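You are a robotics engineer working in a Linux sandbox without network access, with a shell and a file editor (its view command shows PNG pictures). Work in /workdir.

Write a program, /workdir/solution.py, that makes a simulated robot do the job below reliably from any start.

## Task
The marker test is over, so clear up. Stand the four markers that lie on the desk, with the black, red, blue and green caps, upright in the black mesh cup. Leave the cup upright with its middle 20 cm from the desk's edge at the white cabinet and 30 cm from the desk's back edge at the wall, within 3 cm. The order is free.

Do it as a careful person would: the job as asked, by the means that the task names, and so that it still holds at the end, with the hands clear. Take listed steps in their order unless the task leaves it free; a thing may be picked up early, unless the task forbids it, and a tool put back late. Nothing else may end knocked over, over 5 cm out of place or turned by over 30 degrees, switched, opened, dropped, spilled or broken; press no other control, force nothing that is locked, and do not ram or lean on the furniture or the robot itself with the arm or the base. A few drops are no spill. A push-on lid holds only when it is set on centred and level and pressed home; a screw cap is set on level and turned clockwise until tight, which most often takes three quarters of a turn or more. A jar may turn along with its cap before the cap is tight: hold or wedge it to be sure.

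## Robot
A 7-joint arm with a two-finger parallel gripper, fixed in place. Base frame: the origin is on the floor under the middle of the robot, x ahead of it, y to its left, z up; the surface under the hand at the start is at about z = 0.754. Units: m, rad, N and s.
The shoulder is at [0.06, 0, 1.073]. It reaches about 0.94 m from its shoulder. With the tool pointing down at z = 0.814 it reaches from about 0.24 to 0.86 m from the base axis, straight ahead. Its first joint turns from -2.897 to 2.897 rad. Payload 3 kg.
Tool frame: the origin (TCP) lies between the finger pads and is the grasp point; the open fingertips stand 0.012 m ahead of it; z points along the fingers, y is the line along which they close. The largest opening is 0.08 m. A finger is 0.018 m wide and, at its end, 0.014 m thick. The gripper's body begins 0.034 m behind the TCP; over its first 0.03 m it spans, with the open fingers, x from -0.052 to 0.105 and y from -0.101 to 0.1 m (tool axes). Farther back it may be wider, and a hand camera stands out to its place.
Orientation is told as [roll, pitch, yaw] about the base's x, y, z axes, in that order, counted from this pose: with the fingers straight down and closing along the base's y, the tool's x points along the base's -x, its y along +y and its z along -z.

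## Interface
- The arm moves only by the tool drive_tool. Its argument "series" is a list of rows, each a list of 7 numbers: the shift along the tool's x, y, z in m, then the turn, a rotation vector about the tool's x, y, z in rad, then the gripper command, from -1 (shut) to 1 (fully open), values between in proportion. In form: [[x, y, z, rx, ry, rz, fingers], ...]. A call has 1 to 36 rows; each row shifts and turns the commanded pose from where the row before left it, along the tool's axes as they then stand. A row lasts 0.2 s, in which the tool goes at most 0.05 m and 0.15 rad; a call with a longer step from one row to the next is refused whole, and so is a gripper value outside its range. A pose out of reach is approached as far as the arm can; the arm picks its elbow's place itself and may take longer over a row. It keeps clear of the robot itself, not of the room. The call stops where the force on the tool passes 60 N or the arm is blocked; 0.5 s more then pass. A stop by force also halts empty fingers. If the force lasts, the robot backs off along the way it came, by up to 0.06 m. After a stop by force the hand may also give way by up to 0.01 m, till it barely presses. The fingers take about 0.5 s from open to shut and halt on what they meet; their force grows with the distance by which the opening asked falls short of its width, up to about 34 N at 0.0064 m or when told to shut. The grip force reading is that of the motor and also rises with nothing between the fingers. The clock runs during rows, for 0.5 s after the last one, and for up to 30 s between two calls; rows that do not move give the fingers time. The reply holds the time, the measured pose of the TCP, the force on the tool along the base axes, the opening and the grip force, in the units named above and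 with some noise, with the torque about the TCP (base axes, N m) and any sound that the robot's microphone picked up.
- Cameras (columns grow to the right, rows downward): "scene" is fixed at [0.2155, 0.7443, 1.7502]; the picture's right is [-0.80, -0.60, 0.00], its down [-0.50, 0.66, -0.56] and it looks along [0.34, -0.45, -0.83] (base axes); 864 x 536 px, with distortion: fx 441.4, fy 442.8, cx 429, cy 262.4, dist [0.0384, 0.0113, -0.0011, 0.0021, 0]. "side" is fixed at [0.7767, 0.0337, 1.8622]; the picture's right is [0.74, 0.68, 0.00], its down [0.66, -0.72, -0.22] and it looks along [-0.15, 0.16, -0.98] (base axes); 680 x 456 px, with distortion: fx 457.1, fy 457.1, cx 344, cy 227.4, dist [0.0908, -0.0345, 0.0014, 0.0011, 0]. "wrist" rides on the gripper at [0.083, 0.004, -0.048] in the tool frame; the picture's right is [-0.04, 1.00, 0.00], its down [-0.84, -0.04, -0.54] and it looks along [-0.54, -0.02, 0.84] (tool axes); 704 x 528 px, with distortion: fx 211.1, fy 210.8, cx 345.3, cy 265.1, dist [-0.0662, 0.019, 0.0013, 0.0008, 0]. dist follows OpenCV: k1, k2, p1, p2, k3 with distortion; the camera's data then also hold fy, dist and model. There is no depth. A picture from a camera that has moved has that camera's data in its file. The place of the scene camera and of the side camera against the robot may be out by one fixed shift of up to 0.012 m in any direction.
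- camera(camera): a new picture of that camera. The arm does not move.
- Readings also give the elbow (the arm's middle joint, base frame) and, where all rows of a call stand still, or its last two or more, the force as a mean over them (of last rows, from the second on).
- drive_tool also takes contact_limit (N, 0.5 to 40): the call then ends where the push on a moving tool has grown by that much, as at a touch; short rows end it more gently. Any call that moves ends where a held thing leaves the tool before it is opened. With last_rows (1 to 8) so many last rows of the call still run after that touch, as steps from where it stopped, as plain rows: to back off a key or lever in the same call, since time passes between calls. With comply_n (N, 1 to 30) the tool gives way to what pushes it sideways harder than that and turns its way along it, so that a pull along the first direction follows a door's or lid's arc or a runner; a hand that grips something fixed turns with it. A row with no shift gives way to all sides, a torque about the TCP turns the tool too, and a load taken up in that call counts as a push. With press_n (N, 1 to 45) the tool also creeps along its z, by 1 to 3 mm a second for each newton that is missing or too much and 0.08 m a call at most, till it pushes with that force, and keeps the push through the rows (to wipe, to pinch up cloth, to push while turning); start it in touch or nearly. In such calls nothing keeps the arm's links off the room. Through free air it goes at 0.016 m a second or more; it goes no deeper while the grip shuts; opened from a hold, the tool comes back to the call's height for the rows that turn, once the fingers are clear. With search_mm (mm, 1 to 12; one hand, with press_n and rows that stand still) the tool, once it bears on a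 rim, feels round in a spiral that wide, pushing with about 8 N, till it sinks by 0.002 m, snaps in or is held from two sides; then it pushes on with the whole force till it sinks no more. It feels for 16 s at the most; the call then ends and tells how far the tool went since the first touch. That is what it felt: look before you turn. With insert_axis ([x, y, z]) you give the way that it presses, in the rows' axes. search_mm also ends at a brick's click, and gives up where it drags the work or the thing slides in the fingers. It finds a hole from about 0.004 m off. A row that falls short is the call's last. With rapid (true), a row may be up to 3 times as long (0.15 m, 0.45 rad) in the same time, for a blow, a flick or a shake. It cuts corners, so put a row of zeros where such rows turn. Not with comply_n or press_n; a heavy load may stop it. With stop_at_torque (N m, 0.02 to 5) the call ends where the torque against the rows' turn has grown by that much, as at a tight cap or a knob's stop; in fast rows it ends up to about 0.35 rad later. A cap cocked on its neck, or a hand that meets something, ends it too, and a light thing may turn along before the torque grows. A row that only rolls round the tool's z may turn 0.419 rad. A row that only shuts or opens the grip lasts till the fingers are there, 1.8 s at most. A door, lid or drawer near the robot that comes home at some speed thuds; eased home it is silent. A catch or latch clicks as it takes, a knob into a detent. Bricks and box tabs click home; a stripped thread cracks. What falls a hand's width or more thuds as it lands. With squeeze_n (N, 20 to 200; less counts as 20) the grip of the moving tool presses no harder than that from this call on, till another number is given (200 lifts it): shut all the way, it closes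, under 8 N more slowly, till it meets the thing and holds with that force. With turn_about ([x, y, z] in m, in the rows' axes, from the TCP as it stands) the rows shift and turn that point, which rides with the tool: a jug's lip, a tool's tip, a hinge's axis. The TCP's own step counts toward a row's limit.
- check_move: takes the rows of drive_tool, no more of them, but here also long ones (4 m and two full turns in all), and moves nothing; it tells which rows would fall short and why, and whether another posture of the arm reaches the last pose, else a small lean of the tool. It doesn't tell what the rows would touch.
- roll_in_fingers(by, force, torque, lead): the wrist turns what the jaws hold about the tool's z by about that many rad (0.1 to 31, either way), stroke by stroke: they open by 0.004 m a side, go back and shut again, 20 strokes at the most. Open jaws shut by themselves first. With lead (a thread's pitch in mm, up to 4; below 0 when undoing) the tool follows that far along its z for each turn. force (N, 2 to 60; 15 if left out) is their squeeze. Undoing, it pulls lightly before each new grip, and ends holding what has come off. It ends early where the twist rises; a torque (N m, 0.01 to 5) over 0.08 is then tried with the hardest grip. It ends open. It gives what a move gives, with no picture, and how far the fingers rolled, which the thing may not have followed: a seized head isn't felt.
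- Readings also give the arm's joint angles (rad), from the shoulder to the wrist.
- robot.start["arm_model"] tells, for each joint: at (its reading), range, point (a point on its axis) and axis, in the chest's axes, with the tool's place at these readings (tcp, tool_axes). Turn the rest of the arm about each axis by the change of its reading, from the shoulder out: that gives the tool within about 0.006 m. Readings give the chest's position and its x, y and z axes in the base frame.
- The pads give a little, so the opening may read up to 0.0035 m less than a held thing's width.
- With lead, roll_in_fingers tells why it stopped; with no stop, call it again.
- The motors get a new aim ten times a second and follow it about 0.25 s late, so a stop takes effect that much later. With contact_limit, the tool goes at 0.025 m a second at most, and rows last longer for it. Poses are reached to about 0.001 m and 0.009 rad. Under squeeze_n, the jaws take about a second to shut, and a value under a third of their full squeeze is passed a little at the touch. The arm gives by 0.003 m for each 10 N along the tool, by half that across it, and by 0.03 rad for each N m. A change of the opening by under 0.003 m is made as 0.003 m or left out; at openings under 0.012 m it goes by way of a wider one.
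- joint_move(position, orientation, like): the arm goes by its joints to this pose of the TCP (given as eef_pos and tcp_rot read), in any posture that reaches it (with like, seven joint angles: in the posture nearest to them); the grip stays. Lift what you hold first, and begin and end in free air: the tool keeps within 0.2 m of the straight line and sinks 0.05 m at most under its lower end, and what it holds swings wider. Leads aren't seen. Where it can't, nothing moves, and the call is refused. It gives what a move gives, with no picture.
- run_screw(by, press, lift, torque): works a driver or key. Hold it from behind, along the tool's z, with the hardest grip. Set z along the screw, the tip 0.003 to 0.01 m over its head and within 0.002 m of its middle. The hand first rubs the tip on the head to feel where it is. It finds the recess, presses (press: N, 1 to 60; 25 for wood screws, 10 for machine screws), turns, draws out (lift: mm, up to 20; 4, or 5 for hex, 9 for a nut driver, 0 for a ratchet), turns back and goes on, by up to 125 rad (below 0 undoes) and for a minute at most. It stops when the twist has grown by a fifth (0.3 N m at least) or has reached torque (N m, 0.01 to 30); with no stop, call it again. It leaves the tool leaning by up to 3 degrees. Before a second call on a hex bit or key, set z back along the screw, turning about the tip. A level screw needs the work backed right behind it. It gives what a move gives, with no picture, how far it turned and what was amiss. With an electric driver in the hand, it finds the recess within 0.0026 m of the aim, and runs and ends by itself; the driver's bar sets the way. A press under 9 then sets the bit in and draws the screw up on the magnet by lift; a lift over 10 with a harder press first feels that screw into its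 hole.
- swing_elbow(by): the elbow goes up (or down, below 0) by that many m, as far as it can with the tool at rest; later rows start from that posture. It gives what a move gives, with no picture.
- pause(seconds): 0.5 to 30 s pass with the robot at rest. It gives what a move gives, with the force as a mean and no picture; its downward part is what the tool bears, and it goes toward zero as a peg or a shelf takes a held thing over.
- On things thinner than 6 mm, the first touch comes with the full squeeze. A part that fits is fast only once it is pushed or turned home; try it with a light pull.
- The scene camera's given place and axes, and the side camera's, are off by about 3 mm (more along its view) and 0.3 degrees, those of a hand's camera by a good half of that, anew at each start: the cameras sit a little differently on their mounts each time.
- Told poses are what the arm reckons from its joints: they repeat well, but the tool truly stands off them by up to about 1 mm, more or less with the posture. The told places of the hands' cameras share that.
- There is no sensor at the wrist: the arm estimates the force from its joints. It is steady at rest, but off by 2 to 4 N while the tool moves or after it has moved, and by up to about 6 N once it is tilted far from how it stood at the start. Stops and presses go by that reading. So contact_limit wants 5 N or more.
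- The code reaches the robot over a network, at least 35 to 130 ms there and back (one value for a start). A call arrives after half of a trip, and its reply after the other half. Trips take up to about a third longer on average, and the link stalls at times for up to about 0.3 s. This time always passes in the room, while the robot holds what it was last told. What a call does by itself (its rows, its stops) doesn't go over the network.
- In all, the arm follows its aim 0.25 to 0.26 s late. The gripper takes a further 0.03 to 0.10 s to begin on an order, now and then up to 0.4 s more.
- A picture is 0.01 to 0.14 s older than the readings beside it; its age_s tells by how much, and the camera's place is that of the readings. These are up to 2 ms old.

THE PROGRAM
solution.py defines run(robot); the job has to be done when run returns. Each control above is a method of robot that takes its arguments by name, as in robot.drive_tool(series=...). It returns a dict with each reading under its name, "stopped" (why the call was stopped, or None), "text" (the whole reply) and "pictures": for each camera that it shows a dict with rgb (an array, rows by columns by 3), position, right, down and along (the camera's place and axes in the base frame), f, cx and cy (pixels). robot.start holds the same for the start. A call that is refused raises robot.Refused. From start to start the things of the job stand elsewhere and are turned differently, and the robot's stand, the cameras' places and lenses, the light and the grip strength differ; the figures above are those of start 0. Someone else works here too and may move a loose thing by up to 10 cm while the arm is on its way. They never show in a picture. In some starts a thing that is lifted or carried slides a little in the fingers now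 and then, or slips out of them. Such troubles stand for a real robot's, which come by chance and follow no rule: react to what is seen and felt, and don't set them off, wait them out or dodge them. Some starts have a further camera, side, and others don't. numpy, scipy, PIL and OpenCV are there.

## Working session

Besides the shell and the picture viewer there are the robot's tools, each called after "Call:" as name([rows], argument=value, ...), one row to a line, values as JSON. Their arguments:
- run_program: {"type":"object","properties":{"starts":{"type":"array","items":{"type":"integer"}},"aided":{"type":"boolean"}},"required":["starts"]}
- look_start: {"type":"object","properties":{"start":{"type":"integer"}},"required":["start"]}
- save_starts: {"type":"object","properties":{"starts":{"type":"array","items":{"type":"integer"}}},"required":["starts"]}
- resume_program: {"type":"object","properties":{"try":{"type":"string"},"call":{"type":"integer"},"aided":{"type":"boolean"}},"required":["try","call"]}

Start 0 reads:
time_s: 0.0
eef_pos: [0.5029, 0.0061, 1.1316]
tcp_rot: [0.0, -0.002, 0.0]
force: [0.0, 0.0, 0.0]
moment: [0.0, 0.0, 0.0]
width: 0.08
grasp_force: 0.0
joint angles: [0.012, -0.36, 0.002, 2.293, 0.0, 1.204, 0.014]
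elbow: [0.0261, 0.0002, 1.398]
chest position: [0.0001, -0.0001, 1.0729]
chest axes: [[1.0, 0.0, 0.0], [0.0, 1.0, 0.0], [0.0, 0.0, 1.0]]
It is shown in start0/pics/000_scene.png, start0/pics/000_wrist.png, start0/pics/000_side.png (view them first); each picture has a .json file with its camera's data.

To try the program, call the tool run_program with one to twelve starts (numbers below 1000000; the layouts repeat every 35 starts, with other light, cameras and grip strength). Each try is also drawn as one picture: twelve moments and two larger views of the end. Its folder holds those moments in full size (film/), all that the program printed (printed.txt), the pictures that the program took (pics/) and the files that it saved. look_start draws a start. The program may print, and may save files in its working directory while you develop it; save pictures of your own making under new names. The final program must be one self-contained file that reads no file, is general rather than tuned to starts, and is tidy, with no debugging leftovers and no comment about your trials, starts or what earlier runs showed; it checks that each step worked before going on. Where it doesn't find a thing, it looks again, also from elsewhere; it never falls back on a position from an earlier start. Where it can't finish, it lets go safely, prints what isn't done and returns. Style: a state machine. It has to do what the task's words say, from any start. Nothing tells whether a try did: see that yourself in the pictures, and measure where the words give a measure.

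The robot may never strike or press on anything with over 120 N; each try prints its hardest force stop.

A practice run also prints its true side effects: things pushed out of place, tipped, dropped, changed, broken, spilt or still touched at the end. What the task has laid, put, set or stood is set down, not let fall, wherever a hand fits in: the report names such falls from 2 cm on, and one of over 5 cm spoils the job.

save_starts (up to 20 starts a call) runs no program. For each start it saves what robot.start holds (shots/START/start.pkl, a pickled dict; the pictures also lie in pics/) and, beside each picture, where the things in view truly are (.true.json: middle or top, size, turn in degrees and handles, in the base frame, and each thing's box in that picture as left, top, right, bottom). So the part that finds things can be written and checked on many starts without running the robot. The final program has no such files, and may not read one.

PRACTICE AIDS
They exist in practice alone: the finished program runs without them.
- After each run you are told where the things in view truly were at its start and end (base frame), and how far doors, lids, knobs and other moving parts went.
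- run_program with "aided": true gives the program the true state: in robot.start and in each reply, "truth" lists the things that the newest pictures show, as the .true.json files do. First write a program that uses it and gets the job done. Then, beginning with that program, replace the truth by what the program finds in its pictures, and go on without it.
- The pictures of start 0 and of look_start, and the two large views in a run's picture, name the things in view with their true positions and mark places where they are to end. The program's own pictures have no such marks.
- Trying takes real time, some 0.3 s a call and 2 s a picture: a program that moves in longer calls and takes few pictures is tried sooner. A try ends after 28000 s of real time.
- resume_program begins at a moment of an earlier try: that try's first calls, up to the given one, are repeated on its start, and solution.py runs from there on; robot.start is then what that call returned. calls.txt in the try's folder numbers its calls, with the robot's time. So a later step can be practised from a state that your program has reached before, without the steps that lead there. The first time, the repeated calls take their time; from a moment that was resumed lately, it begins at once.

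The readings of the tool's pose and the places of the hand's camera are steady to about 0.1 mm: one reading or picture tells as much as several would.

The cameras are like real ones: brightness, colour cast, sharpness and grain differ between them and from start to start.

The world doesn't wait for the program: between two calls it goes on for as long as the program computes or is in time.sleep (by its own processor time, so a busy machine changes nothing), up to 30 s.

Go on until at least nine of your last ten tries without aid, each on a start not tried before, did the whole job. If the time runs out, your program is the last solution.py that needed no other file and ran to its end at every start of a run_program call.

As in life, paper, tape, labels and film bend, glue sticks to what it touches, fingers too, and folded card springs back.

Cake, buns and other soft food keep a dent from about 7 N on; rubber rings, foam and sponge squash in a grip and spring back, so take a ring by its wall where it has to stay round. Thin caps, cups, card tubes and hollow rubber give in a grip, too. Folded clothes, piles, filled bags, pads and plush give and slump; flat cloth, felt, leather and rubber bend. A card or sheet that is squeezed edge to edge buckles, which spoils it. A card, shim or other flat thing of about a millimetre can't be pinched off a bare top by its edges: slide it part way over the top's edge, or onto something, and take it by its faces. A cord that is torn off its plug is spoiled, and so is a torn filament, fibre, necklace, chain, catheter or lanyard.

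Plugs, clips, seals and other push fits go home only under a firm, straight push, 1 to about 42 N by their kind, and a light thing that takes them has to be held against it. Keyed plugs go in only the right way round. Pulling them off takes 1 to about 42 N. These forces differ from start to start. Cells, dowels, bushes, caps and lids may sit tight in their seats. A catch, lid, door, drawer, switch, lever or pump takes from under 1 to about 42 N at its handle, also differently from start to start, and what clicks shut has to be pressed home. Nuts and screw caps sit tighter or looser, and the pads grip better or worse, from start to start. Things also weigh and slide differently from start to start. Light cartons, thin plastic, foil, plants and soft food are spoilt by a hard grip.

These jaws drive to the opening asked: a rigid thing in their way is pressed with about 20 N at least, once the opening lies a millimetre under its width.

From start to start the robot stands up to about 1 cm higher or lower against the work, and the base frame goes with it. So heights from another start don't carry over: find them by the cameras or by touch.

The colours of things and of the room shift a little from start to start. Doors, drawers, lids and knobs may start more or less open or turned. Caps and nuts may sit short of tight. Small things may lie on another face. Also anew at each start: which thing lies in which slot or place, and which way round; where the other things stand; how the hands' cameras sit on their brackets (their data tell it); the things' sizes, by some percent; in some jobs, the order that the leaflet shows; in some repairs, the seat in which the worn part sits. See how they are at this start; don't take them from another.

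```bash
cd /workdir; ls -laR . | head -50; cat start0/pics/*.json; nproc; python -c "import cv2, scipy, numpy; print(cv2.__version__, scipy.__version__, numpy.__version__)"; pip list 2>/dev/null
```

```text
.:
total 16
drwxr-xr-x  4 agent agent 4096 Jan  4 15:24 .
drwxr-xr-x 22 root  root  4096 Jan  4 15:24 ..
drwxr-xr-x  2 agent agent 4096 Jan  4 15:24 pics
drwxr-xr-x  3 agent agent 4096 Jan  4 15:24 start0

./pics:
total 8
drwxr-xr-x 2 agent agent 4096 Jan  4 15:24 .
drwxr-xr-x 4 agent agent 4096 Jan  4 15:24 ..

./start0:
total 12
drwxr-xr-x 3 agent agent 4096 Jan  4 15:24 .
drwxr-xr-x 4 agent agent 4096 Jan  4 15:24 ..
drwxr-xr-x 2 agent agent 4096 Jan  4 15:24 pics

./start0/pics:
total 1316
drwxr-xr-x 2 agent agent   4096 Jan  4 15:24 .
drwxr-xr-x 3 agent agent   4096 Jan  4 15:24 ..
-rw-r--r-- 1 agent agent    276 Jan  1  1970 000_scene.json
-rw-r--r-- 1 agent agent 527907 Jan  1  1970 000_scene.png
-rw-r--r-- 1 agent agent    274 Jan  1  1970 000_side.json
-rw-r--r-- 1 agent agent 377870 Jan  1  1970 000_side.png
-rw-r--r-- 1 agent agent    276 Jan  1  1970 000_wrist.json
-rw-r--r-- 1 agent agent 413744 Jan  1  1970 000_wrist.png
{"position": [0.2155, 0.7443, 1.7502], "right": [-0.7979, -0.6027, 0.0], "down": [-0.498, 0.6592, -0.5634], "along": [0.3396, -0.4496, -0.8262], "f": 441.4, "cx": 429.0, "cy": 262.4, "fy": 442.8, "dist": [0.0384, 0.0113, -0.0011, 0.0021, 0], "model": "radial", "age_s": 0.039}{"position": [0.7767, 0.0337, 1.8622], "right": [0.7365, 0.6764, 0.0], "down": [0.6603, -0.7189, -0.2173], "along": [-0.147, 0.1601, -0.9761], "f": 457.1, "cx": 344.0, "cy": 227.4, "fy": 457.1, "dist": [0.0908, -0.0345, 0.0014, 0.0011, 0], "model": "radial", "age_s": 0.047}{"position": [0.4197, 0.0108, 1.1804], "right": [0.0415, 0.9992, 0.0014], "down": [0.8416, -0.0358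, 0.5389], "along": [0.5385, -0.0212, -0.8424], "f": 211.1, "cx": 345.3, "cy": 265.1, "fy": 210.8, "dist": [-0.0662, 0.019, 0.0013, 0.0008, 0], "model": "radial", "age_s": 0.027}2
4.12.0 1.16.1 2.3.5
```

View /workdir/start0/pics/000_scene.png

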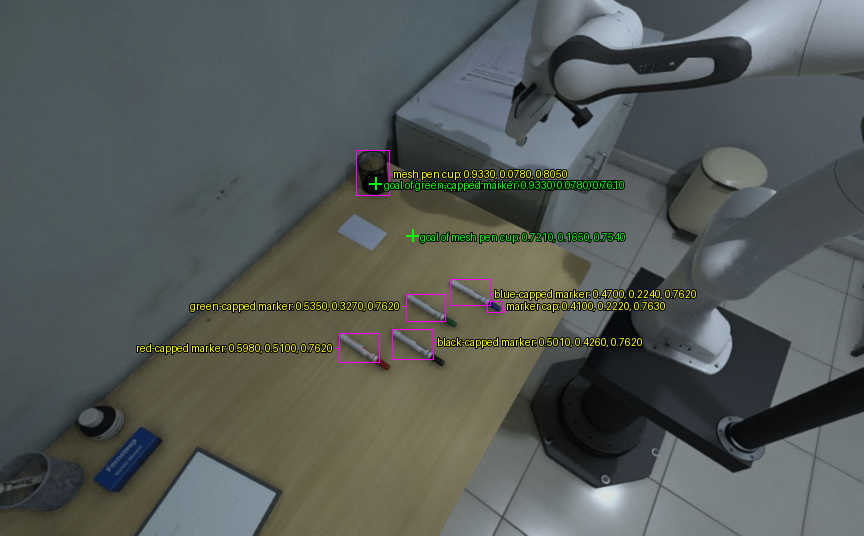

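View /workdir/start0/pics/000_wrist.png

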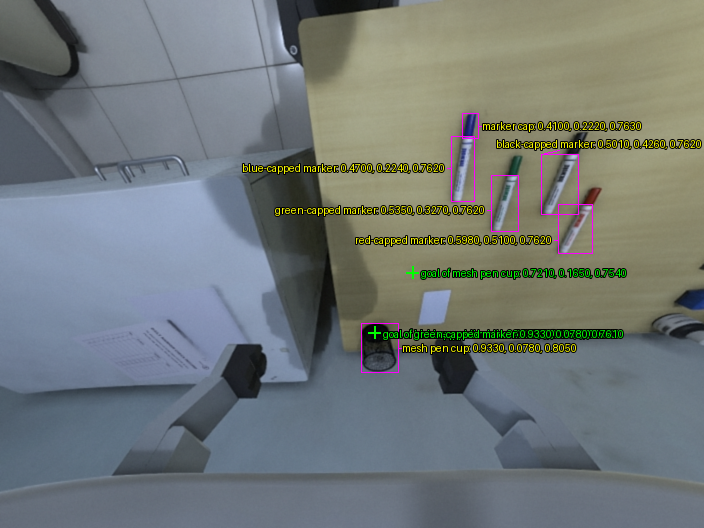

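View /workdir/start0/pics/000_side.png

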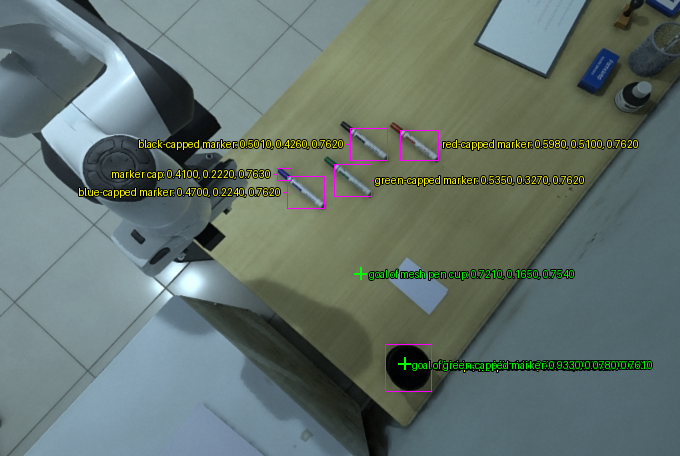

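Call:
save_starts(starts=[0,1,2,3,4,5,6,7,8,9,10,11,12,13,14,15,16,17,18,19])

```text
shots/0: start.pkl, pics/000_scene.true.json, pics/000_wrist.true.json, pics/000_side.true.json
shots/1: start.pkl, pics/000_scene.true.json, pics/000_wrist.true.json, pics/000_side.true.json
shots/2: start.pkl, pics/000_scene.true.json, pics/000_wrist.true.json, pics/000_side.true.json
shots/3: start.pkl, pics/000_scene.true.json, pics/000_wrist.true.json, pics/000_side.true.json
shots/4: start.pkl, pics/000_scene.true.json, pics/000_wrist.true.json, pics/000_side.true.json
shots/5: start.pkl, pics/000_scene.true.json, pics/000_wrist.true.json, pics/000_side.true.json
shots/6: start.pkl, pics/000_scene.true.json, pics/000_wrist.true.json, pics/000_side.true.json
shots/7: start.pkl, pics/000_scene.true.json, pics/000_wrist.true.json, pics/000_side.true.json
shots/8: start.pkl, pics/000_scene.true.json, pics/000_wrist.true.json, pics/000_side.true.json
shots/9: start.pkl, pics/000_scene.true.json, pics/000_wrist.true.json, pics/000_side.true.json
shots/10: start.pkl, pics/000_scene.true.json, pics/000_wrist.true.json, pics/000_side.true.json
shots/11: start.pkl, pics/000_scene.true.json, pics/000_wrist.true.json, pics/000_side.true.json
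shots/12: start.pkl, pics/000_scene.true.json, pics/000_wrist.true.json, pics/000_side.true.json
shots/13: start.pkl, pics/000_scene.true.json, pics/000_wrist.true.json, pics/000_side.true.json
shots/14: start.pkl, pics/000_scene.true.json, pics/000_wrist.true.json, pics/000_side.true.json
shots/15: start.pkl, pics/000_scene.true.json, pics/000_wrist.true.json, pics/000_side.true.json
shots/16: start.pkl, pics/000_scene.true.json, pics/000_wrist.true.json, pics/000_side.true.json
shots/17: start.pkl, pics/000_scene.true.json, pics/000_wrist.true.json, pics/000_side.true.json
shots/18: start.pkl, pics/000_scene.true.json, pics/000_wrist.true.json, pics/000_side.true.json
shots/19: start.pkl, pics/000_scene.true.json, pics/000_wrist.true.json, pics/000_side.true.json
```

```bash
cd /workdir; ls -R shots | head -40; cat shots/0/pics/*scene.true.json
```

```text
shots:
0
1
10
11
12
13
14
15
16
17
18
19
2
3
4
5
6
7
8
9

shots/0:
pics
start.pkl

shots/0/pics:
000_scene.json
000_scene.png
000_scene.true.json
000_side.json
000_side.png
000_side.true.json
000_wrist.json
000_wrist.png
000_wrist.true.json

shots/1:
pics
start.pkl
{"time_s": 0.0, "things": [{"name": "mesh pen cup", "centre": [0.933, 0.078, 0.805], "size": [0.089, 0.089, 0.101], "yaw": 107.0, "tilt": 0, "foot_top_z": [0.754, 0.855], "box": [356, 150, 389, 195]}, {"name": "wooden desk", "top": [0.722, 0.385, 0.754], "size": [0.78, 0.42], "yaw": -88.0}, {"name": "black-capped marker", "centre": [0.501, 0.426, 0.762], "size": [0.016, 0.016, 0.138], "yaw": -88.0, "tilt": 90, "foot_top_z": [0.754, 0.77], "box": [392, 329, 433, 359]}, {"name": "red-capped marker", "centre": [0.598, 0.51, 0.762], "size": [0.016, 0.016, 0.138], "yaw": -88.0, "tilt": 90, "foot_top_z": [0.754, 0.77], "box": [339, 333, 379, 362]}, {"name": "blue-capped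 marker", "centre": [0.47, 0.224, 0.762], "size": [0.016, 0.016, 0.138], "yaw": -88.0, "tilt": 90, "foot_top_z": [0.754, 0.77], "box": [450, 279, 490, 305]}, {"name": "green-capped marker", "centre": [0.535, 0.327, 0.762], "size": [0.016, 0.016, 0.138], "yaw": -88.0, "tilt": 90, "foot_top_z": [0.754, 0.77], "box": [406, 294, 445, 321]}, {"name": "marker cap", "centre": [0.41, 0.222, 0.763], "size": [0.016, 0.017, 0.034], "yaw": -88.0, "tilt": 90, "foot_top_z": [0.755, 0.771], "box": [487, 301, 502, 312]}]}
```

Call:
save_starts(starts=[20,21,22,23,24,25,26,27,28,29,30,31,32,33,34,35,36,37,38,39])

```text
shots/20: start.pkl, pics/000_scene.true.json, pics/000_wrist.true.json, pics/000_side.true.json
shots/21: start.pkl, pics/000_scene.true.json, pics/000_wrist.true.json, pics/000_side.true.json
shots/22: start.pkl, pics/000_scene.true.json, pics/000_wrist.true.json, pics/000_side.true.json
shots/23: start.pkl, pics/000_scene.true.json, pics/000_wrist.true.json, pics/000_side.true.json
shots/24: start.pkl, pics/000_scene.true.json, pics/000_wrist.true.json, pics/000_side.true.json
shots/25: start.pkl, pics/000_scene.true.json, pics/000_wrist.true.json, pics/000_side.true.json
shots/26: start.pkl, pics/000_scene.true.json, pics/000_wrist.true.json, pics/000_side.true.json
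shots/27: start.pkl, pics/000_scene.true.json, pics/000_wrist.true.json, pics/000_side.true.json
shots/28: start.pkl, pics/000_scene.true.json, pics/000_wrist.true.json, pics/000_side.true.json
shots/29: start.pkl, pics/000_scene.true.json, pics/000_wrist.true.json, pics/000_side.true.json
shots/30: start.pkl, pics/000_scene.true.json, pics/000_wrist.true.json, pics/000_side.true.json
shots/31: start.pkl, pics/000_scene.true.json, pics/000_wrist.true.json, pics/000_side.true.json
shots/32: start.pkl, pics/000_scene.true.json, pics/000_wrist.true.json, pics/000_side.true.json
shots/33: start.pkl, pics/000_scene.true.json, pics/000_wrist.true.json, pics/000_side.true.json
shots/34: start.pkl, pics/000_scene.true.json, pics/000_wrist.true.json, pics/000_side.true.json
shots/35: start.pkl, pics/000_scene.true.json, pics/000_wrist.true.json, pics/000_side.true.json
shots/36: start.pkl, pics/000_scene.true.json, pics/000_wrist.true.json, pics/000_side.true.json
shots/37: start.pkl, pics/000_scene.true.json, pics/000_wrist.true.json, pics/000_side.true.json
shots/38: start.pkl, pics/000_scene.true.json, pics/000_wrist.true.json, pics/000_side.true.json
shots/39: start.pkl, pics/000_scene.true.json, pics/000_wrist.true.json, pics/000_side.true.json
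```

```bash
cd /workdir; python -c "
import pickle,json,glob
s=pickle.load(open('shots/0/start.pkl','rb'))
for k,v in s.items():
    if k!='pictures': print(k,':',v)
    else:
        for c,p in v.items(): print(c,{a:(b if a!='rgb' else b.shape) for a,b in p.items()})
for i in range(40):
    s=pickle.load(open(f'shots/{i}/start.pkl','rb'))
    print(i,s['eef_pos'],s['tcp_rot'],list(s['pictures']))
    T={}
    for f in glob.glob(f'shots/{i}/pics/*.true.json'):
        for t in json.load(open(f))['things']: T[t['name']+str(t.get('centre'))]=t
    for t in T.values(): print('    ',t['name'],t.get('centre',t.get('top')),t['size'],t['yaw'],t.get('tilt'),t.get('foot_top_z'))
"
```

```text
stopped : None
text : time_s: 0.0
eef_pos: [0.5029, 0.0061, 1.1316]
tcp_rot: [0.0, -0.002, 0.0]
force: [0.0, 0.0, 0.0]
moment: [0.0, 0.0, 0.0]
width: 0.08
grasp_force: 0.0
joint angles: [0.012, -0.36, 0.002, 2.293, 0.0, 1.204, 0.014]
elbow: [0.0261, 0.0002, 1.398]
chest position: [0.0001, -0.0001, 1.0729]
chest axes: [[1.0, 0.0, 0.0], [0.0, 1.0, 0.0], [0.0, 0.0, 1.0]]
time_s : 0.0
eef_pos : [0.5029, 0.0061, 1.1316]
tcp_rot : [0.0, -0.002, 0.0]
force : [0.0, 0.0, 0.0]
moment : [0.0, 0.0, 0.0]
width : 0.08
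grasp_force : 0.0
joint angles : [0.012, -0.36, 0.002, 2.293, 0.0, 1.204, 0.014]
elbow : [0.0261, 0.0002, 1.398]
chest position : [0.0001, -0.0001, 1.0729]
chest axes : [[1.0, 0.0, 0.0], [0.0, 1.0, 0.0], [0.0, 0.0, 1.0]]
scene {'position': array([0.2155, 0.7443, 1.7502]), 'right': array([-0.7979, -0.6027,  0.    ]), 'down': array([-0.498 ,  0.6592, -0.5634]), 'along': array([ 0.3396, -0.4496, -0.8262]), 'f': 441.4, 'cx': 429.0, 'cy': 262.4, 'fy': 442.8, 'dist': array([ 0.0384,  0.0113, -0.0011,  0.0021,  0.    ]), 'model': 'radial', 'age_s': 0.039, 'rgb': (536, 864, 3)}
wrist {'position': array([0.4197, 0.0108, 1.1804]), 'right': array([0.0415, 0.9992, 0.0014]), 'down': array([ 0.8416, -0.0358,  0.5389]), 'along': array([ 0.5385, -0.0212, -0.8424]), 'f': 211.1, 'cx': 345.3, 'cy': 265.1, 'fy': 210.8, 'dist': array([-0.0662,  0.019 ,  0.0013,  0.0008,  0.    ]), 'model': 'radial', 'age_s': 0.027, 'rgb': (528, 704, 3)}
side {'position': array([0.7767, 0.0337, 1.8622]), 'right': array([0.7365, 0.6764, 0.    ]), 'down': array([ 0.6603, -0.7189, -0.2173]), 'along': array([-0.147 ,  0.1601, -0.9761]), 'f': 457.1, 'cx': 344.0, 'cy': 227.4, 'fy': 457.1, 'dist': array([ 0.0908, -0.0345,  0.0014,  0.0011,  0.    ]), 'model': 'radial', 'age_s': 0.047, 'rgb': (456, 680, 3)}
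arm_model : {'at': [0.01152, -0.35867, 0.00244, 2.29319, 0.00017, 1.2048, 0.01326], 'range': [[-2.86234, 2.86234], [-1.72788, 1.72788], [-2.86234, 2.86234], [0.10472, 3.03687], [-2.86234, 2.86234], [-0.57596, 3.12414], [-3.64774, 2.07694]], 'point': [[0.06, 0.0, 0.0], [0.06, 0.0, 0.0], [-0.0509, -0.0013, 0.2959], [0.0263, -0.0002, 0.3249], [0.4145, 0.0051, 0.2654], [0.4145, 0.0051, 0.2654], [0.5028, 0.0063, 0.1586]], 'axis': [[0.0, 0.0, 1.0], [-0.0116, 0.9999, 0.0], [-0.351, -0.0041, 0.9364], [-0.0138, 0.9999, -0.0009], [0.9345, 0.0126, -0.3557], [-0.0138, 0.9999, -0.0008], [0.0023, -0.0007, -1.0]], 'slides': [False, False, False, False, False, False, False], 'tcp': [0.503, 0.0062, 0.0586], 'tool_axes': [[-1.0, -0.0005, -0.0023], [-0.0005, 1.0, -0.0007], [0.0023, -0.0007, -1.0]]}
0 [0.5029, 0.0061, 1.1316] [0.0, -0.002, 0.0] ['scene', 'wrist', 'side']
     mesh pen cup [0.933, 0.078, 0.805] [0.089, 0.089, 0.101] 107.0 0 [0.754, 0.855]
     wooden desk [0.722, 0.385, 0.754] [0.78, 0.42] -88.0 None None
     black-capped marker [0.501, 0.426, 0.762] [0.016, 0.016, 0.138] -88.0 90 [0.754, 0.77]
     red-capped marker [0.598, 0.51, 0.762] [0.016, 0.016, 0.138] -88.0 90 [0.754, 0.77]
     blue-capped marker [0.47, 0.224, 0.762] [0.016, 0.016, 0.138] -88.0 90 [0.754, 0.77]
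     green-capped marker [0.535, 0.327, 0.762] [0.016, 0.016, 0.138] -88.0 90 [0.754, 0.77]
     marker cap [0.41, 0.222, 0.763] [0.016, 0.017, 0.034] -88.0 90 [0.755, 0.771]
1 [0.3863, 0.0982, 1.0649] [-0.002, 0.0, 0.0] ['scene', 'wrist', 'side']
     mesh pen cup [0.786, -0.026, 0.792] [0.089, 0.089, 0.101] -44.0 0 [0.741, 0.843]
     wooden desk [0.679, 0.333, 0.742] [0.78, 0.42] -88.0 None None
     black-capped marker [0.459, 0.376, 0.749] [0.016, 0.016, 0.138] -88.0 90 [0.741, 0.757]
     red-capped marker [0.557, 0.46, 0.749] [0.016, 0.016, 0.138] -88.0 90 [0.741, 0.757]
     blue-capped marker [0.426, 0.175, 0.749] [0.016, 0.016, 0.138] -88.0 90 [0.741, 0.757]
     green-capped marker [0.492, 0.277, 0.749] [0.016, 0.016, 0.138] -88.0 90 [0.741, 0.757]
     marker cap [0.366, 0.173, 0.75] [0.016, 0.017, 0.034] -88.0 90 [0.742, 0.759]
     marker cap [0.433, 0.276, 0.75] [0.016, 0.017, 0.034] -88.0 90 [0.742, 0.759]
     marker cap [0.4, 0.374, 0.75] [0.016, 0.017, 0.034] -88.0 90 [0.742, 0.759]
2 [0.2864, 0.3918, 1.1567] [0.002, 0.0, 0.0] ['scene', 'wrist', 'side']
     mesh pen cup [0.563, -0.022, 0.796] [0.089, 0.089, 0.101] -171.0 0 [0.745, 0.847]
     wooden desk [0.711, 0.292, 0.745] [0.78, 0.42] -89.0 None None
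     black-capped marker [0.491, 0.338, 0.753] [0.016, 0.016, 0.138] -89.0 90 [0.745, 0.761]
     red-capped marker [0.589, 0.42, 0.753] [0.016, 0.016, 0.138] -89.0 90 [0.745, 0.761]
     blue-capped marker [0.455, 0.138, 0.753] [0.016, 0.016, 0.138] -89.0 90 [0.745, 0.761]
     green-capped marker [0.523, 0.239, 0.753] [0.016, 0.016, 0.138] -89.0 90 [0.745, 0.761]
     marker cap [0.432, 0.337, 0.754] [0.016, 0.017, 0.034] -89.0 90 [0.746, 0.762]
3 [0.4457, 0.3072, 1.1521] [0.0, 0.0, 0.0] ['scene', 'wrist', 'side']
     mesh pen cup [0.858, -0.048, 0.808] [0.089, 0.089, 0.101] 42.0 0 [0.758, 0.859]
     wooden desk [0.739, 0.292, 0.758] [0.78, 0.42] -90.0 None None
     black-capped marker [0.52, 0.341, 0.766] [0.016, 0.016, 0.138] -90.0 90 [0.758, 0.774]
     red-capped marker [0.62, 0.421, 0.766] [0.016, 0.016, 0.138] -90.0 90 [0.758, 0.774]
     blue-capped marker [0.481, 0.14, 0.766] [0.016, 0.016, 0.138] -90.0 90 [0.758, 0.774]
     green-capped marker [0.551, 0.241, 0.766] [0.016, 0.016, 0.138] -90.0 90 [0.758, 0.774]
     marker cap [0.461, 0.34, 0.766] [0.016, 0.017, 0.034] -90.0 90 [0.758, 0.775]
     marker cap [0.492, 0.24, 0.766] [0.016, 0.017, 0.034] -90.0 90 [0.758, 0.775]
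     marker cap [0.561, 0.421, 0.766] [0.016, 0.017, 0.034] -90.0 90 [0.758, 0.775]
     marker cap [0.422, 0.14, 0.766] [0.016, 0.017, 0.034] -90.0 90 [0.758, 0.775]
4 [0.5562, 0.0672, 1.0835] [0.0, 0.0, 0.002] ['scene', 'wrist', 'side']
     mesh pen cup [0.64, 0.038, 0.801] [0.089, 0.089, 0.101] 168.0 0 [0.751, 0.852]
     wooden desk [0.751, 0.269, 0.751] [0.78, 0.42] -94.0 None None
     black-capped marker [0.537, 0.334, 0.759] [0.016, 0.016, 0.138] -94.0 90 [0.751, 0.767]
     red-capped marker [0.642, 0.407, 0.759] [0.016, 0.016, 0.138] -94.0 90 [0.751, 0.767]
     blue-capped marker [0.483, 0.137, 0.759] [0.016, 0.016, 0.138] -94.0 90 [0.751, 0.767]
     green-capped marker [0.56, 0.232, 0.759] [0.016, 0.016, 0.138] -94.0 90 [0.751, 0.767]
     marker cap [0.424, 0.141, 0.76] [0.016, 0.017, 0.034] -94.0 90 [0.751, 0.768]
     marker cap [0.501, 0.236, 0.76] [0.016, 0.017, 0.034] -94.0 90 [0.751, 0.768]
     marker cap [0.477, 0.338, 0.76] [0.016, 0.017, 0.034] -94.0 90 [0.751, 0.768]Traceback (most recent call last):
  File "<string>", line 14, in <module>
    for t in T.values(): print('    ',t['name'],t.get('centre',t.get('top')),t['size'],t['yaw'],t.get('tilt'),t.get('foot_top_z'))
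                                                                             ~^^^^^^^^
KeyError: 'size'
```

```bash
cd /workdir; cat > tr.py <<'E'
import pickle,json,glob,numpy as np
def load(i):
    s=pickle.load(open(f'shots/{i}/start.pkl','rb'))
    T={}
    for f in glob.glob(f'shots/{i}/pics/*.true.json'):
        for t in json.load(open(f))['things']: T[t['name']+(str(t.get('centre')) if t['name']=='marker cap' else '')]=t
    return s,T
E
python -c "
from tr import *
for i in range(40):
    s,T=load(i)
    d=T['wooden desk']; a=np.radians(d.get('yaw',-90)+90); R=np.array([[np.cos(a),np.sin(a)],[-np.sin(a),np.cos(a)]])
    print(i,s['eef_pos'],list(s['pictures']),d)
    o=''
    for k,t in T.items():
        if k.startswith('marker cap') or k=='wooden desk': continue
        p=R@(np.array(t.get('centre',t.get('top')))[:2]-d['top'][:2])
        o+=f' | {k[:5]} {np.round(p,3)} {t.get(\"yaw\")}'
    print('   ',T.get('mesh pen cup',{}).get('centre'),T.get('mesh pen cup',{}).get('size'),o)
"
```

```text
0 [0.5029, 0.0061, 1.1316] ['scene', 'wrist', 'side'] {'name': 'wooden desk', 'top': [0.722, 0.385, 0.754], 'size': [0.78, 0.42], 'yaw': -88.0}
    [0.933, 0.078, 0.805] [0.089, 0.089, 0.101]  | mesh  [ 0.2   -0.314] 107.0 | black [-0.219  0.049] -88.0 | red-c [-0.12   0.129] -88.0 | blue- [-0.257 -0.152] -88.0 | green [-0.189 -0.051] -88.0
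1 [0.3863, 0.0982, 1.0649] ['scene', 'wrist', 'side'] {'name': 'wooden desk', 'top': [0.679, 0.333, 0.742], 'size': [0.78, 0.42], 'yaw': -88.0}
    [0.786, -0.026, 0.792] [0.089, 0.089, 0.101]  | mesh  [ 0.094 -0.363] -44.0 | black [-0.218  0.051] -88.0 | red-c [-0.117  0.131] -88.0 | blue- [-0.258 -0.149] -88.0 | green [-0.189 -0.049] -88.0
2 [0.2864, 0.3918, 1.1567] ['scene', 'wrist', 'side'] {'name': 'wooden desk', 'top': [0.711, 0.292, 0.745], 'size': [0.78, 0.42], 'yaw': -89.0}
    [0.563, -0.022, 0.796] [0.089, 0.089, 0.101]  | mesh  [-0.153 -0.311] -171.0 | black [-0.219  0.05 ] -89.0 | red-c [-0.12  0.13] -89.0 | blue- [-0.259 -0.15 ] -89.0 | green [-0.189 -0.05 ] -89.0
3 [0.4457, 0.3072, 1.1521] ['scene', 'wrist', 'side'] {'name': 'wooden desk', 'top': [0.739, 0.292, 0.758], 'size': [0.78, 0.42], 'yaw': -90.0}
    [0.858, -0.048, 0.808] [0.089, 0.089, 0.101]  | mesh  [ 0.119 -0.34 ] 42.0 | black [-0.219  0.049] -90.0 | red-c [-0.119  0.129] -90.0 | blue- [-0.258 -0.152] -90.0 | green [-0.188 -0.051] -90.0
4 [0.5562, 0.0672, 1.0835] ['scene', 'wrist', 'side'] {'name': 'wooden desk', 'top': [0.751, 0.269, 0.751], 'size': [0.78, 0.42], 'yaw': -94.0}
    [0.64, 0.038, 0.801] [0.089, 0.089, 0.101]  | mesh  [-0.095 -0.238] 168.0 | black [-0.218  0.05 ] -94.0 | red-c [-0.118  0.13 ] -94.0 | blue- [-0.258 -0.15 ] -94.0 | green [-0.188 -0.05 ] -94.0 | folde [ 0.115 -0.151] None
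5 [0.0858, 0.3681, 1.1611] ['scene', 'wrist', 'side'] {'name': 'wooden desk', 'top': [0.679, 0.431, 0.75], 'size': [0.78, 0.42], 'yaw': -84.0}
    [0.662, 0.367, 0.8] [0.089, 0.089, 0.101]  | mesh  [-0.024 -0.062] -158.0 | black [-0.219  0.051] -84.0 | red-c [-0.118  0.13 ] -84.0 | blue- [-0.26  -0.149] -84.0 | green [-0.189 -0.048] -84.0
6 [0.3795, 0.315, 1.1323] ['scene', 'wrist', 'side'] {'name': 'wooden desk', 'top': [0.693, 0.34, 0.752], 'size': [0.78, 0.42], 'yaw': -88.0}
    [0.745, 0.024, 0.802] [0.089, 0.089, 0.101]  | mesh  [ 0.041 -0.318] 19.0 | black [-0.219  0.049] -88.0 | red-c [-0.12   0.129] -88.0 | blue- [-0.257 -0.151] -88.0 | green [-0.188 -0.05 ] -88.0
7 [0.4438, -0.0628, 1.1497] ['scene', 'wrist', 'side'] {'name': 'wooden desk', 'top': [0.702, 0.27, 0.753], 'size': [0.78, 0.42], 'yaw': -96.0}
    [0.597, -0.075, 0.804] [0.089, 0.089, 0.101]  | mesh  [-0.068 -0.354] -15.0 | black [-0.219  0.049] -96.0 | red-c [-0.119  0.13 ] -96.0 | blue- [-0.259 -0.15 ] -96.0 | green [-0.189 -0.05 ] -96.0
8 [0.4345, -0.1255, 1.1024] ['scene', 'wrist', 'side'] {'name': 'wooden desk', 'top': [0.732, 0.331, 0.753], 'size': [0.78, 0.42], 'yaw': -90.0}
    [0.778, -0.035, 0.804] [0.089, 0.089, 0.101]  | mesh  [ 0.046 -0.366] -24.0 | black [-0.219  0.05 ] -90.0 | red-c [-0.119  0.13 ] -90.0 | blue- [-0.259 -0.15 ] -90.0 | green [-0.189 -0.05 ] -90.0
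9 [0.5396, 0.012, 1.1433] ['scene', 'wrist', 'side'] {'name': 'wooden desk', 'top': [0.766, 0.267, 0.749], 'size': [0.78, 0.42], 'yaw': -97.0}
    [0.793, -0.007, 0.799] [0.089, 0.089, 0.101]  | mesh  [ 0.06  -0.269] -75.0 | black [-0.22   0.049] -97.0 | red-c [-0.12   0.129] -97.0 | blue- [-0.258 -0.152] -97.0 | green [-0.189 -0.051] -97.0
10 [0.3256, 0.2665, 1.1474] ['scene', 'wrist', 'side'] {'name': 'wooden desk', 'top': [0.716, 0.349, 0.758], 'size': [0.78, 0.42], 'yaw': -87.0}
    [0.906, 0.038, 0.808] [0.089, 0.089, 0.101]  | mesh  [ 0.173 -0.321] 106.0 | black [-0.219  0.051] -87.0 | red-c [-0.118  0.13 ] -87.0 | blue- [-0.259 -0.149] -87.0 | green [-0.189 -0.049] -87.0
11 [0.4047, -0.09, 1.1274] ['scene', 'wrist', 'side'] {'name': 'wooden desk', 'top': [0.643, 0.384, 0.746], 'size': [0.78, 0.42], 'yaw': -84.0}
    [0.837, 0.108, 0.796] [0.089, 0.089, 0.101]  | mesh  [ 0.164 -0.295] -20.0 | black [-0.219  0.049] -84.0 | red-c [-0.119  0.129] -84.0 | blue- [-0.258 -0.151] -84.0 | green [-0.188 -0.051] -84.0
12 [0.4798, 0.2549, 1.1103] ['scene', 'wrist', 'side'] {'name': 'wooden desk', 'top': [0.721, 0.31, 0.744], 'size': [0.78, 0.42], 'yaw': -87.0}
    [0.623, -0.024, 0.794] [0.089, 0.089, 0.101]  | mesh  [-0.115 -0.328] -110.0 | black [-0.219  0.052] -87.0 | red-c [-0.117  0.131] -87.0 | blue- [-0.26  -0.148] -87.0 | green [-0.189 -0.048] -87.0
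13 [0.5389, -0.0142, 1.1774] ['scene', 'wrist', 'side'] {'name': 'wooden desk', 'top': [0.625, 0.39, 0.756], 'size': [0.78, 0.42], 'yaw': -84.0}
    [0.876, 0.223, 0.807] [0.089, 0.089, 0.101]  | mesh  [ 0.232 -0.192] 14.0 | black [-0.218  0.05 ] -84.0 | red-c [-0.118  0.13 ] -84.0 | blue- [-0.258 -0.15 ] -84.0 | green [-0.188 -0.051] -84.0
14 [0.3862, -0.1428, 1.1268] ['scene', 'wrist', 'side'] {'name': 'wooden desk', 'top': [0.724, 0.261, 0.75], 'size': [0.78, 0.42], 'yaw': -93.0}
    [0.59, -0.081, 0.801] [0.089, 0.089, 0.101]  | mesh  [-0.116 -0.349] 135.0 | black [-0.219  0.049] -93.0 | red-c [-0.119  0.129] -93.0 | blue- [-0.258 -0.151] -93.0 | green [-0.189 -0.051] -93.0
15 [0.4732, -0.1629, 1.1351] ['scene', 'wrist', 'side'] {'name': 'wooden desk', 'top': [0.726, 0.338, 0.746], 'size': [0.78, 0.42], 'yaw': -87.0}
    [0.85, 0.054, 0.797] [0.089, 0.089, 0.101]  | mesh  [ 0.109 -0.29 ] -143.0 | black [-0.219  0.05 ] -87.0 | red-c [-0.118  0.13 ] -87.0 | blue- [-0.258 -0.15 ] -87.0 | green [-0.189 -0.05 ] -87.0
16 [0.3753, 0.1486, 1.1279] ['scene', 'wrist', 'side'] {'name': 'wooden desk', 'top': [0.747, 0.342, 0.748], 'size': [0.78, 0.42], 'yaw': -90.0}
    [0.804, 0.086, 0.799] [0.089, 0.089, 0.101]  | mesh  [ 0.057 -0.256] -56.0 | black [-0.219  0.05 ] -90.0 | red-c [-0.119  0.13 ] -90.0 | blue- [-0.259 -0.15 ] -90.0 | green [-0.189 -0.05 ] -90.0
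17 [0.3725, 0.2556, 1.1393] ['scene', 'wrist', 'side'] {'name': 'wooden desk', 'top': [0.712, 0.282, 0.749], 'size': [0.78, 0.42], 'yaw': -92.0}
    [0.78, -0.048, 0.8] [0.089, 0.089, 0.101]  | mesh  [ 0.079 -0.327] 179.0 | black [-0.219  0.048] -92.0 | red-c [-0.119  0.129] -92.0 | blue- [-0.258 -0.152] -92.0 | green [-0.188 -0.052] -92.0
18 [0.4247, 0.2989, 1.1388] ['scene', 'wrist', 'side'] {'name': 'wooden desk', 'top': [0.779, 0.32, 0.74], 'size': [0.78, 0.42], 'yaw': -94.0}
    [0.638, 0.056, 0.791] [0.089, 0.089, 0.101]  | mesh  [-0.122 -0.273] 92.0 | black [-0.219  0.048] -94.0 | red-c [-0.119  0.129] -94.0 | blue- [-0.257 -0.152] -94.0 | green [-0.188 -0.052] -94.0
19 [0.2492, 0.4131, 1.0691] ['scene', 'wrist', 'side'] {'name': 'wooden desk', 'top': [0.748, 0.342, 0.742], 'size': [0.78, 0.42], 'yaw': -90.0}
    [0.905, 0.087, 0.792] [0.089, 0.089, 0.101]  | mesh  [ 0.157 -0.255] -114.0 | black [-0.219  0.049] -90.0 | red-c [-0.119  0.13 ] -90.0 | blue- [-0.258 -0.151] -90.0 | green [-0.188 -0.051] -90.0
20 [-0.0343, 0.4137, 1.119] ['scene', 'wrist', 'side'] {'name': 'wooden desk', 'top': [0.478, 0.716, 0.758], 'size': [0.78, 0.42], 'yaw': -83.0}
    [0.73, 0.466, 0.808] [0.089, 0.089, 0.101]  | mesh  [ 0.22  -0.279] 104.0 | black [-0.218  0.052] -83.0 | red-c [-0.118  0.131] -83.0 | blue- [-0.259 -0.148] -83.0 | green [-0.188 -0.048] -83.0
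21 [0.4601, -0.1531, 1.0835] ['scene', 'wrist', 'side'] {'name': 'wooden desk', 'top': [0.672, 0.321, 0.76], 'size': [0.78, 0.42], 'yaw': -88.0}
    [0.627, -0.022, 0.811] [0.089, 0.089, 0.101]  | mesh  [-0.057 -0.341] -148.0 | black [-0.219  0.05 ] -88.0 | red-c [-0.12  0.13] -88.0 | blue- [-0.258 -0.151] -88.0 | green [-0.189 -0.05 ] -88.0
22 [0.3948, 0.1125, 1.0972] ['scene', 'wrist', 'side'] {'name': 'wooden desk', 'top': [0.683, 0.337, 0.742], 'size': [0.78, 0.42], 'yaw': -87.0}
    [0.919, 0.087, 0.792] [0.089, 0.089, 0.101]  | mesh  [ 0.223 -0.262] 143.0 | black [-0.22   0.049] -87.0 | red-c [-0.12   0.129] -87.0 | blue- [-0.258 -0.152] -87.0 | green [-0.189 -0.051] -87.0
23 [0.2631, -0.2668, 1.1644] ['scene', 'wrist', 'side'] {'name': 'wooden desk', 'top': [0.379, -0.654, 0.746], 'size': [0.78, 0.42], 'yaw': -179.0}
    [0.089, -0.704, 0.797] [0.089, 0.089, 0.101]  | mesh  [ 0.045 -0.291] 44.0 | black [-0.218  0.049] -179.0 | red-c [-0.12   0.129] -179.0 | blue- [-0.257 -0.152] -179.0 | green [-0.188 -0.052] -179.0
24 [0.5511, 0.038, 1.1471] ['scene', 'wrist', 'side'] {'name': 'wooden desk', 'top': [0.694, 0.288, 0.757], 'size': [0.78, 0.42], 'yaw': -91.0}
    [0.837, -0.092, 0.808] [0.089, 0.089, 0.101]  | mesh  [ 0.15  -0.377] 133.0 | black [-0.218  0.052] -91.0 | red-c [-0.117  0.131] -91.0 | blue- [-0.259 -0.148] -91.0 | green [-0.189 -0.048] -91.0
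25 [0.2731, 0.4009, 1.1441] ['scene', 'wrist', 'side'] {'name': 'wooden desk', 'top': [0.718, 0.259, 0.753], 'size': [0.78, 0.42], 'yaw': -95.0}
    [0.873, -0.031, 0.804] [0.089, 0.089, 0.101]  | mesh  [ 0.18  -0.275] -76.0 | black [-0.218  0.051] -95.0 | red-c [-0.118  0.13 ] -95.0 | blue- [-0.26  -0.148] -95.0 | green [-0.189 -0.049] -95.0
26 [0.3657, 0.2797, 1.0852] ['scene', 'wrist', 'side'] {'name': 'wooden desk', 'top': [0.736, 0.248, 0.746], 'size': [0.78, 0.42], 'yaw': -95.0}
    [0.711, -0.103, 0.797] [0.089, 0.089, 0.101]  | mesh  [ 0.006 -0.352] 135.0 | black [-0.218  0.051] -95.0 | red-c [-0.118  0.131] -95.0 | blue- [-0.259 -0.148] -95.0 | green [-0.188 -0.049] -95.0
27 [0.4025, 0.0401, 1.0753] ['scene', 'wrist', 'side'] {'name': 'wooden desk', 'top': [0.697, 0.36, 0.747], 'size': [0.78, 0.42], 'yaw': -90.0}
    [0.801, 0.117, 0.798] [0.089, 0.089, 0.101]  | mesh  [ 0.104 -0.243] 39.0 | black [-0.219  0.048] -90.0 | red-c [-0.12   0.129] -90.0 | blue- [-0.258 -0.152] -90.0 | green [-0.189 -0.051] -90.0
28 [0.2984, 0.3819, 1.1091] ['scene', 'wrist', 'side'] {'name': 'wooden desk', 'top': [0.766, 0.255, 0.76], 'size': [0.78, 0.42], 'yaw': -97.0}
    [0.863, -0.024, 0.81] [0.089, 0.089, 0.101]  | mesh  [ 0.13  -0.265] -58.0 | black [-0.219  0.05 ] -97.0 | red-c [-0.119  0.13 ] -97.0 | blue- [-0.259 -0.15 ] -97.0 | green [-0.188 -0.049] -97.0
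29 [0.5129, 0.052, 1.1475] ['scene', 'wrist', 'side'] {'name': 'wooden desk', 'top': [0.704, 0.326, 0.741], 'size': [0.78, 0.42], 'yaw': -86.0}
    [0.947, 0.153, 0.791] [0.089, 0.089, 0.101]  | mesh  [ 0.23 -0.19] 86.0 | black [-0.219  0.049] -86.0 | red-c [-0.119  0.13 ] -86.0 | blue- [-0.259 -0.15 ] -86.0 | green [-0.189 -0.051] -86.0
30 [0.2871, 0.3912, 1.1506] ['scene', 'wrist', 'side'] {'name': 'wooden desk', 'top': [0.67, 0.334, 0.745], 'size': [0.78, 0.42], 'yaw': -91.0}
    [0.878, -0.048, 0.796] [0.089, 0.089, 0.101]  | mesh  [ 0.215 -0.378] -124.0 | black [-0.218  0.05 ] -91.0 | red-c [-0.118  0.13 ] -91.0 | blue- [-0.259 -0.15 ] -91.0 | green [-0.189 -0.049] -91.0
31 [0.2063, 0.3579, 1.0888] ['scene', 'wrist', 'side'] {'name': 'wooden desk', 'top': [0.727, 0.407, 0.753], 'size': [0.78, 0.42], 'yaw': -87.0}
    [0.852, 0.105, 0.803] [0.089, 0.089, 0.101]  | mesh  [ 0.109 -0.308] 50.0 | black [-0.219  0.05 ] -87.0 | red-c [-0.119  0.13 ] -87.0 | blue- [-0.258 -0.151] -87.0 | green [-0.189 -0.05 ] -87.0
32 [0.4452, 0.201, 1.1045] ['scene', 'wrist', 'side'] {'name': 'wooden desk', 'top': [0.338, 0.736, 0.748], 'size': [0.78, 0.42], 'yaw': -45.0}
    [0.583, 0.576, 0.798] [0.089, 0.089, 0.101]  | mesh  [ 0.06  -0.286] -110.0 | black [-0.218  0.05 ] -45.0 | red-c [-0.119  0.13 ] -45.0 | blue- [-0.259 -0.15 ] -45.0 | green [-0.189 -0.05 ] -45.0
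33 [0.4002, -0.0672, 1.1189] ['scene', 'wrist', 'side'] {'name': 'wooden desk', 'top': [0.634, 0.512, 0.748], 'size': [0.78, 0.42], 'yaw': -84.0}
    [0.884, 0.22, 0.798] [0.089, 0.089, 0.101]  | mesh  [ 0.218 -0.317] -54.0 | black [-0.219  0.049] -84.0 | red-c [-0.119  0.129] -84.0 | blue- [-0.258 -0.151] -84.0 | green [-0.188 -0.051] -84.0
34 [0.4231, 0.3109, 1.1252] ['scene', 'wrist', 'side'] {'name': 'wooden desk', 'top': [0.713, 0.284, 0.759], 'size': [0.78, 0.42], 'yaw': -95.0}
    [0.688, -0.088, 0.809] [0.089, 0.089, 0.101]  | mesh  [ 0.008 -0.373] 17.0 | black [-0.219  0.051] -95.0 | red-c [-0.119  0.13 ] -95.0 | blue- [-0.259 -0.149] -95.0 | green [-0.189 -0.05 ] -95.0
35 [0.4396, 0.1586, 1.1364] ['scene', 'wrist', 'side'] {'name': 'wooden desk', 'top': [0.722, 0.385, 0.754], 'size': [0.78, 0.42], 'yaw': -88.0}
    [0.933, 0.077, 0.805] [0.089, 0.089, 0.101]  | mesh  [ 0.2   -0.315] 107.0 | black [-0.219  0.049] -88.0 | red-c [-0.12   0.129] -88.0 | blue- [-0.257 -0.152] -88.0 | green [-0.189 -0.051] -88.0
36 [0.331, 0.4512, 1.0803] ['scene', 'wrist', 'side'] {'name': 'wooden desk', 'top': [0.68, 0.333, 0.742], 'size': [0.78, 0.42], 'yaw': -88.0}
    [0.786, -0.026, 0.792] [0.089, 0.089, 0.101]  | mesh  [ 0.093 -0.362] -44.0 | black [-0.219  0.051] -88.0 | red-c [-0.119  0.13 ] -88.0 | blue- [-0.259 -0.149] -88.0 | green [-0.19  -0.049] -88.0
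37 [0.242, 0.3913, 1.0784] ['scene', 'wrist', 'side'] {'name': 'wooden desk', 'top': [0.711, 0.292, 0.745], 'size': [0.78, 0.42], 'yaw': -89.0}
    [0.563, -0.022, 0.796] [0.089, 0.089, 0.101]  | mesh  [-0.153 -0.311] -171.0 | black [-0.219  0.05 ] -89.0 | red-c [-0.119  0.13 ] -89.0 | blue- [-0.259 -0.15 ] -89.0 | green [-0.189 -0.05 ] -89.0
38 [0.4374, -0.1055, 1.1592] ['scene', 'wrist', 'side'] {'name': 'wooden desk', 'top': [0.739, 0.292, 0.758], 'size': [0.78, 0.42], 'yaw': -90.0}
    [0.858, -0.048, 0.808] [0.089, 0.089, 0.101]  | mesh  [ 0.119 -0.34 ] 42.0 | black [-0.219  0.049] -90.0 | red-c [-0.119  0.129] -90.0 | blue- [-0.258 -0.151] -90.0 | green [-0.188 -0.051] -90.0
39 [0.3979, -0.0832, 1.1251] ['scene', 'wrist', 'side'] {'name': 'wooden desk', 'top': [0.752, 0.269, 0.751], 'size': [0.78, 0.42], 'yaw': -94.0}
    [0.64, 0.038, 0.801] [0.089, 0.089, 0.101]  | mesh  [-0.096 -0.238] 168.0 | black [-0.219  0.049] -94.0 | red-c [-0.119  0.129] -94.0 | blue- [-0.259 -0.15 ] -94.0 | green [-0.189 -0.05 ] -94.0
```

```bash
cd /workdir; mkdir -p v; cat > mont.py <<'E'
import cv2,numpy as np
def mont(ims,cols,w,out,labels=None):
    h=int(w*ims[0].shape[0]/ims[0].shape[1]); L=[]
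    for i,im in enumerate(ims):
        im=cv2.resize(im,(w,h),interpolation=cv2.INTER_AREA if w<im.shape[1] else cv2.INTER_CUBIC)
        if labels: cv2.putText(im,str(labels[i]),(5,20),0,0.6,(0,255,255),2)
        L.append(im)
    while len(L)%cols: L.append(np.zeros_like(L[0]))
    cv2.imwrite(out,np.vstack([np.hstack(L[i:i+cols]) for i in range(0,len(L),cols)]))
E
python -c "
from mont import *
for cam in ['scene','wrist']:
  for k,r in enumerate([range(0,12),range(12,24),range(24,36)]):
    mont([cv2.imread(f'shots/{i}/pics/000_{cam}.png') for i in r],3 if cam=='scene' else 4,640 if cam=='scene' else 480,f'v/{cam}{k}.jpg',list(r))
"
```

```text
(no output)
```

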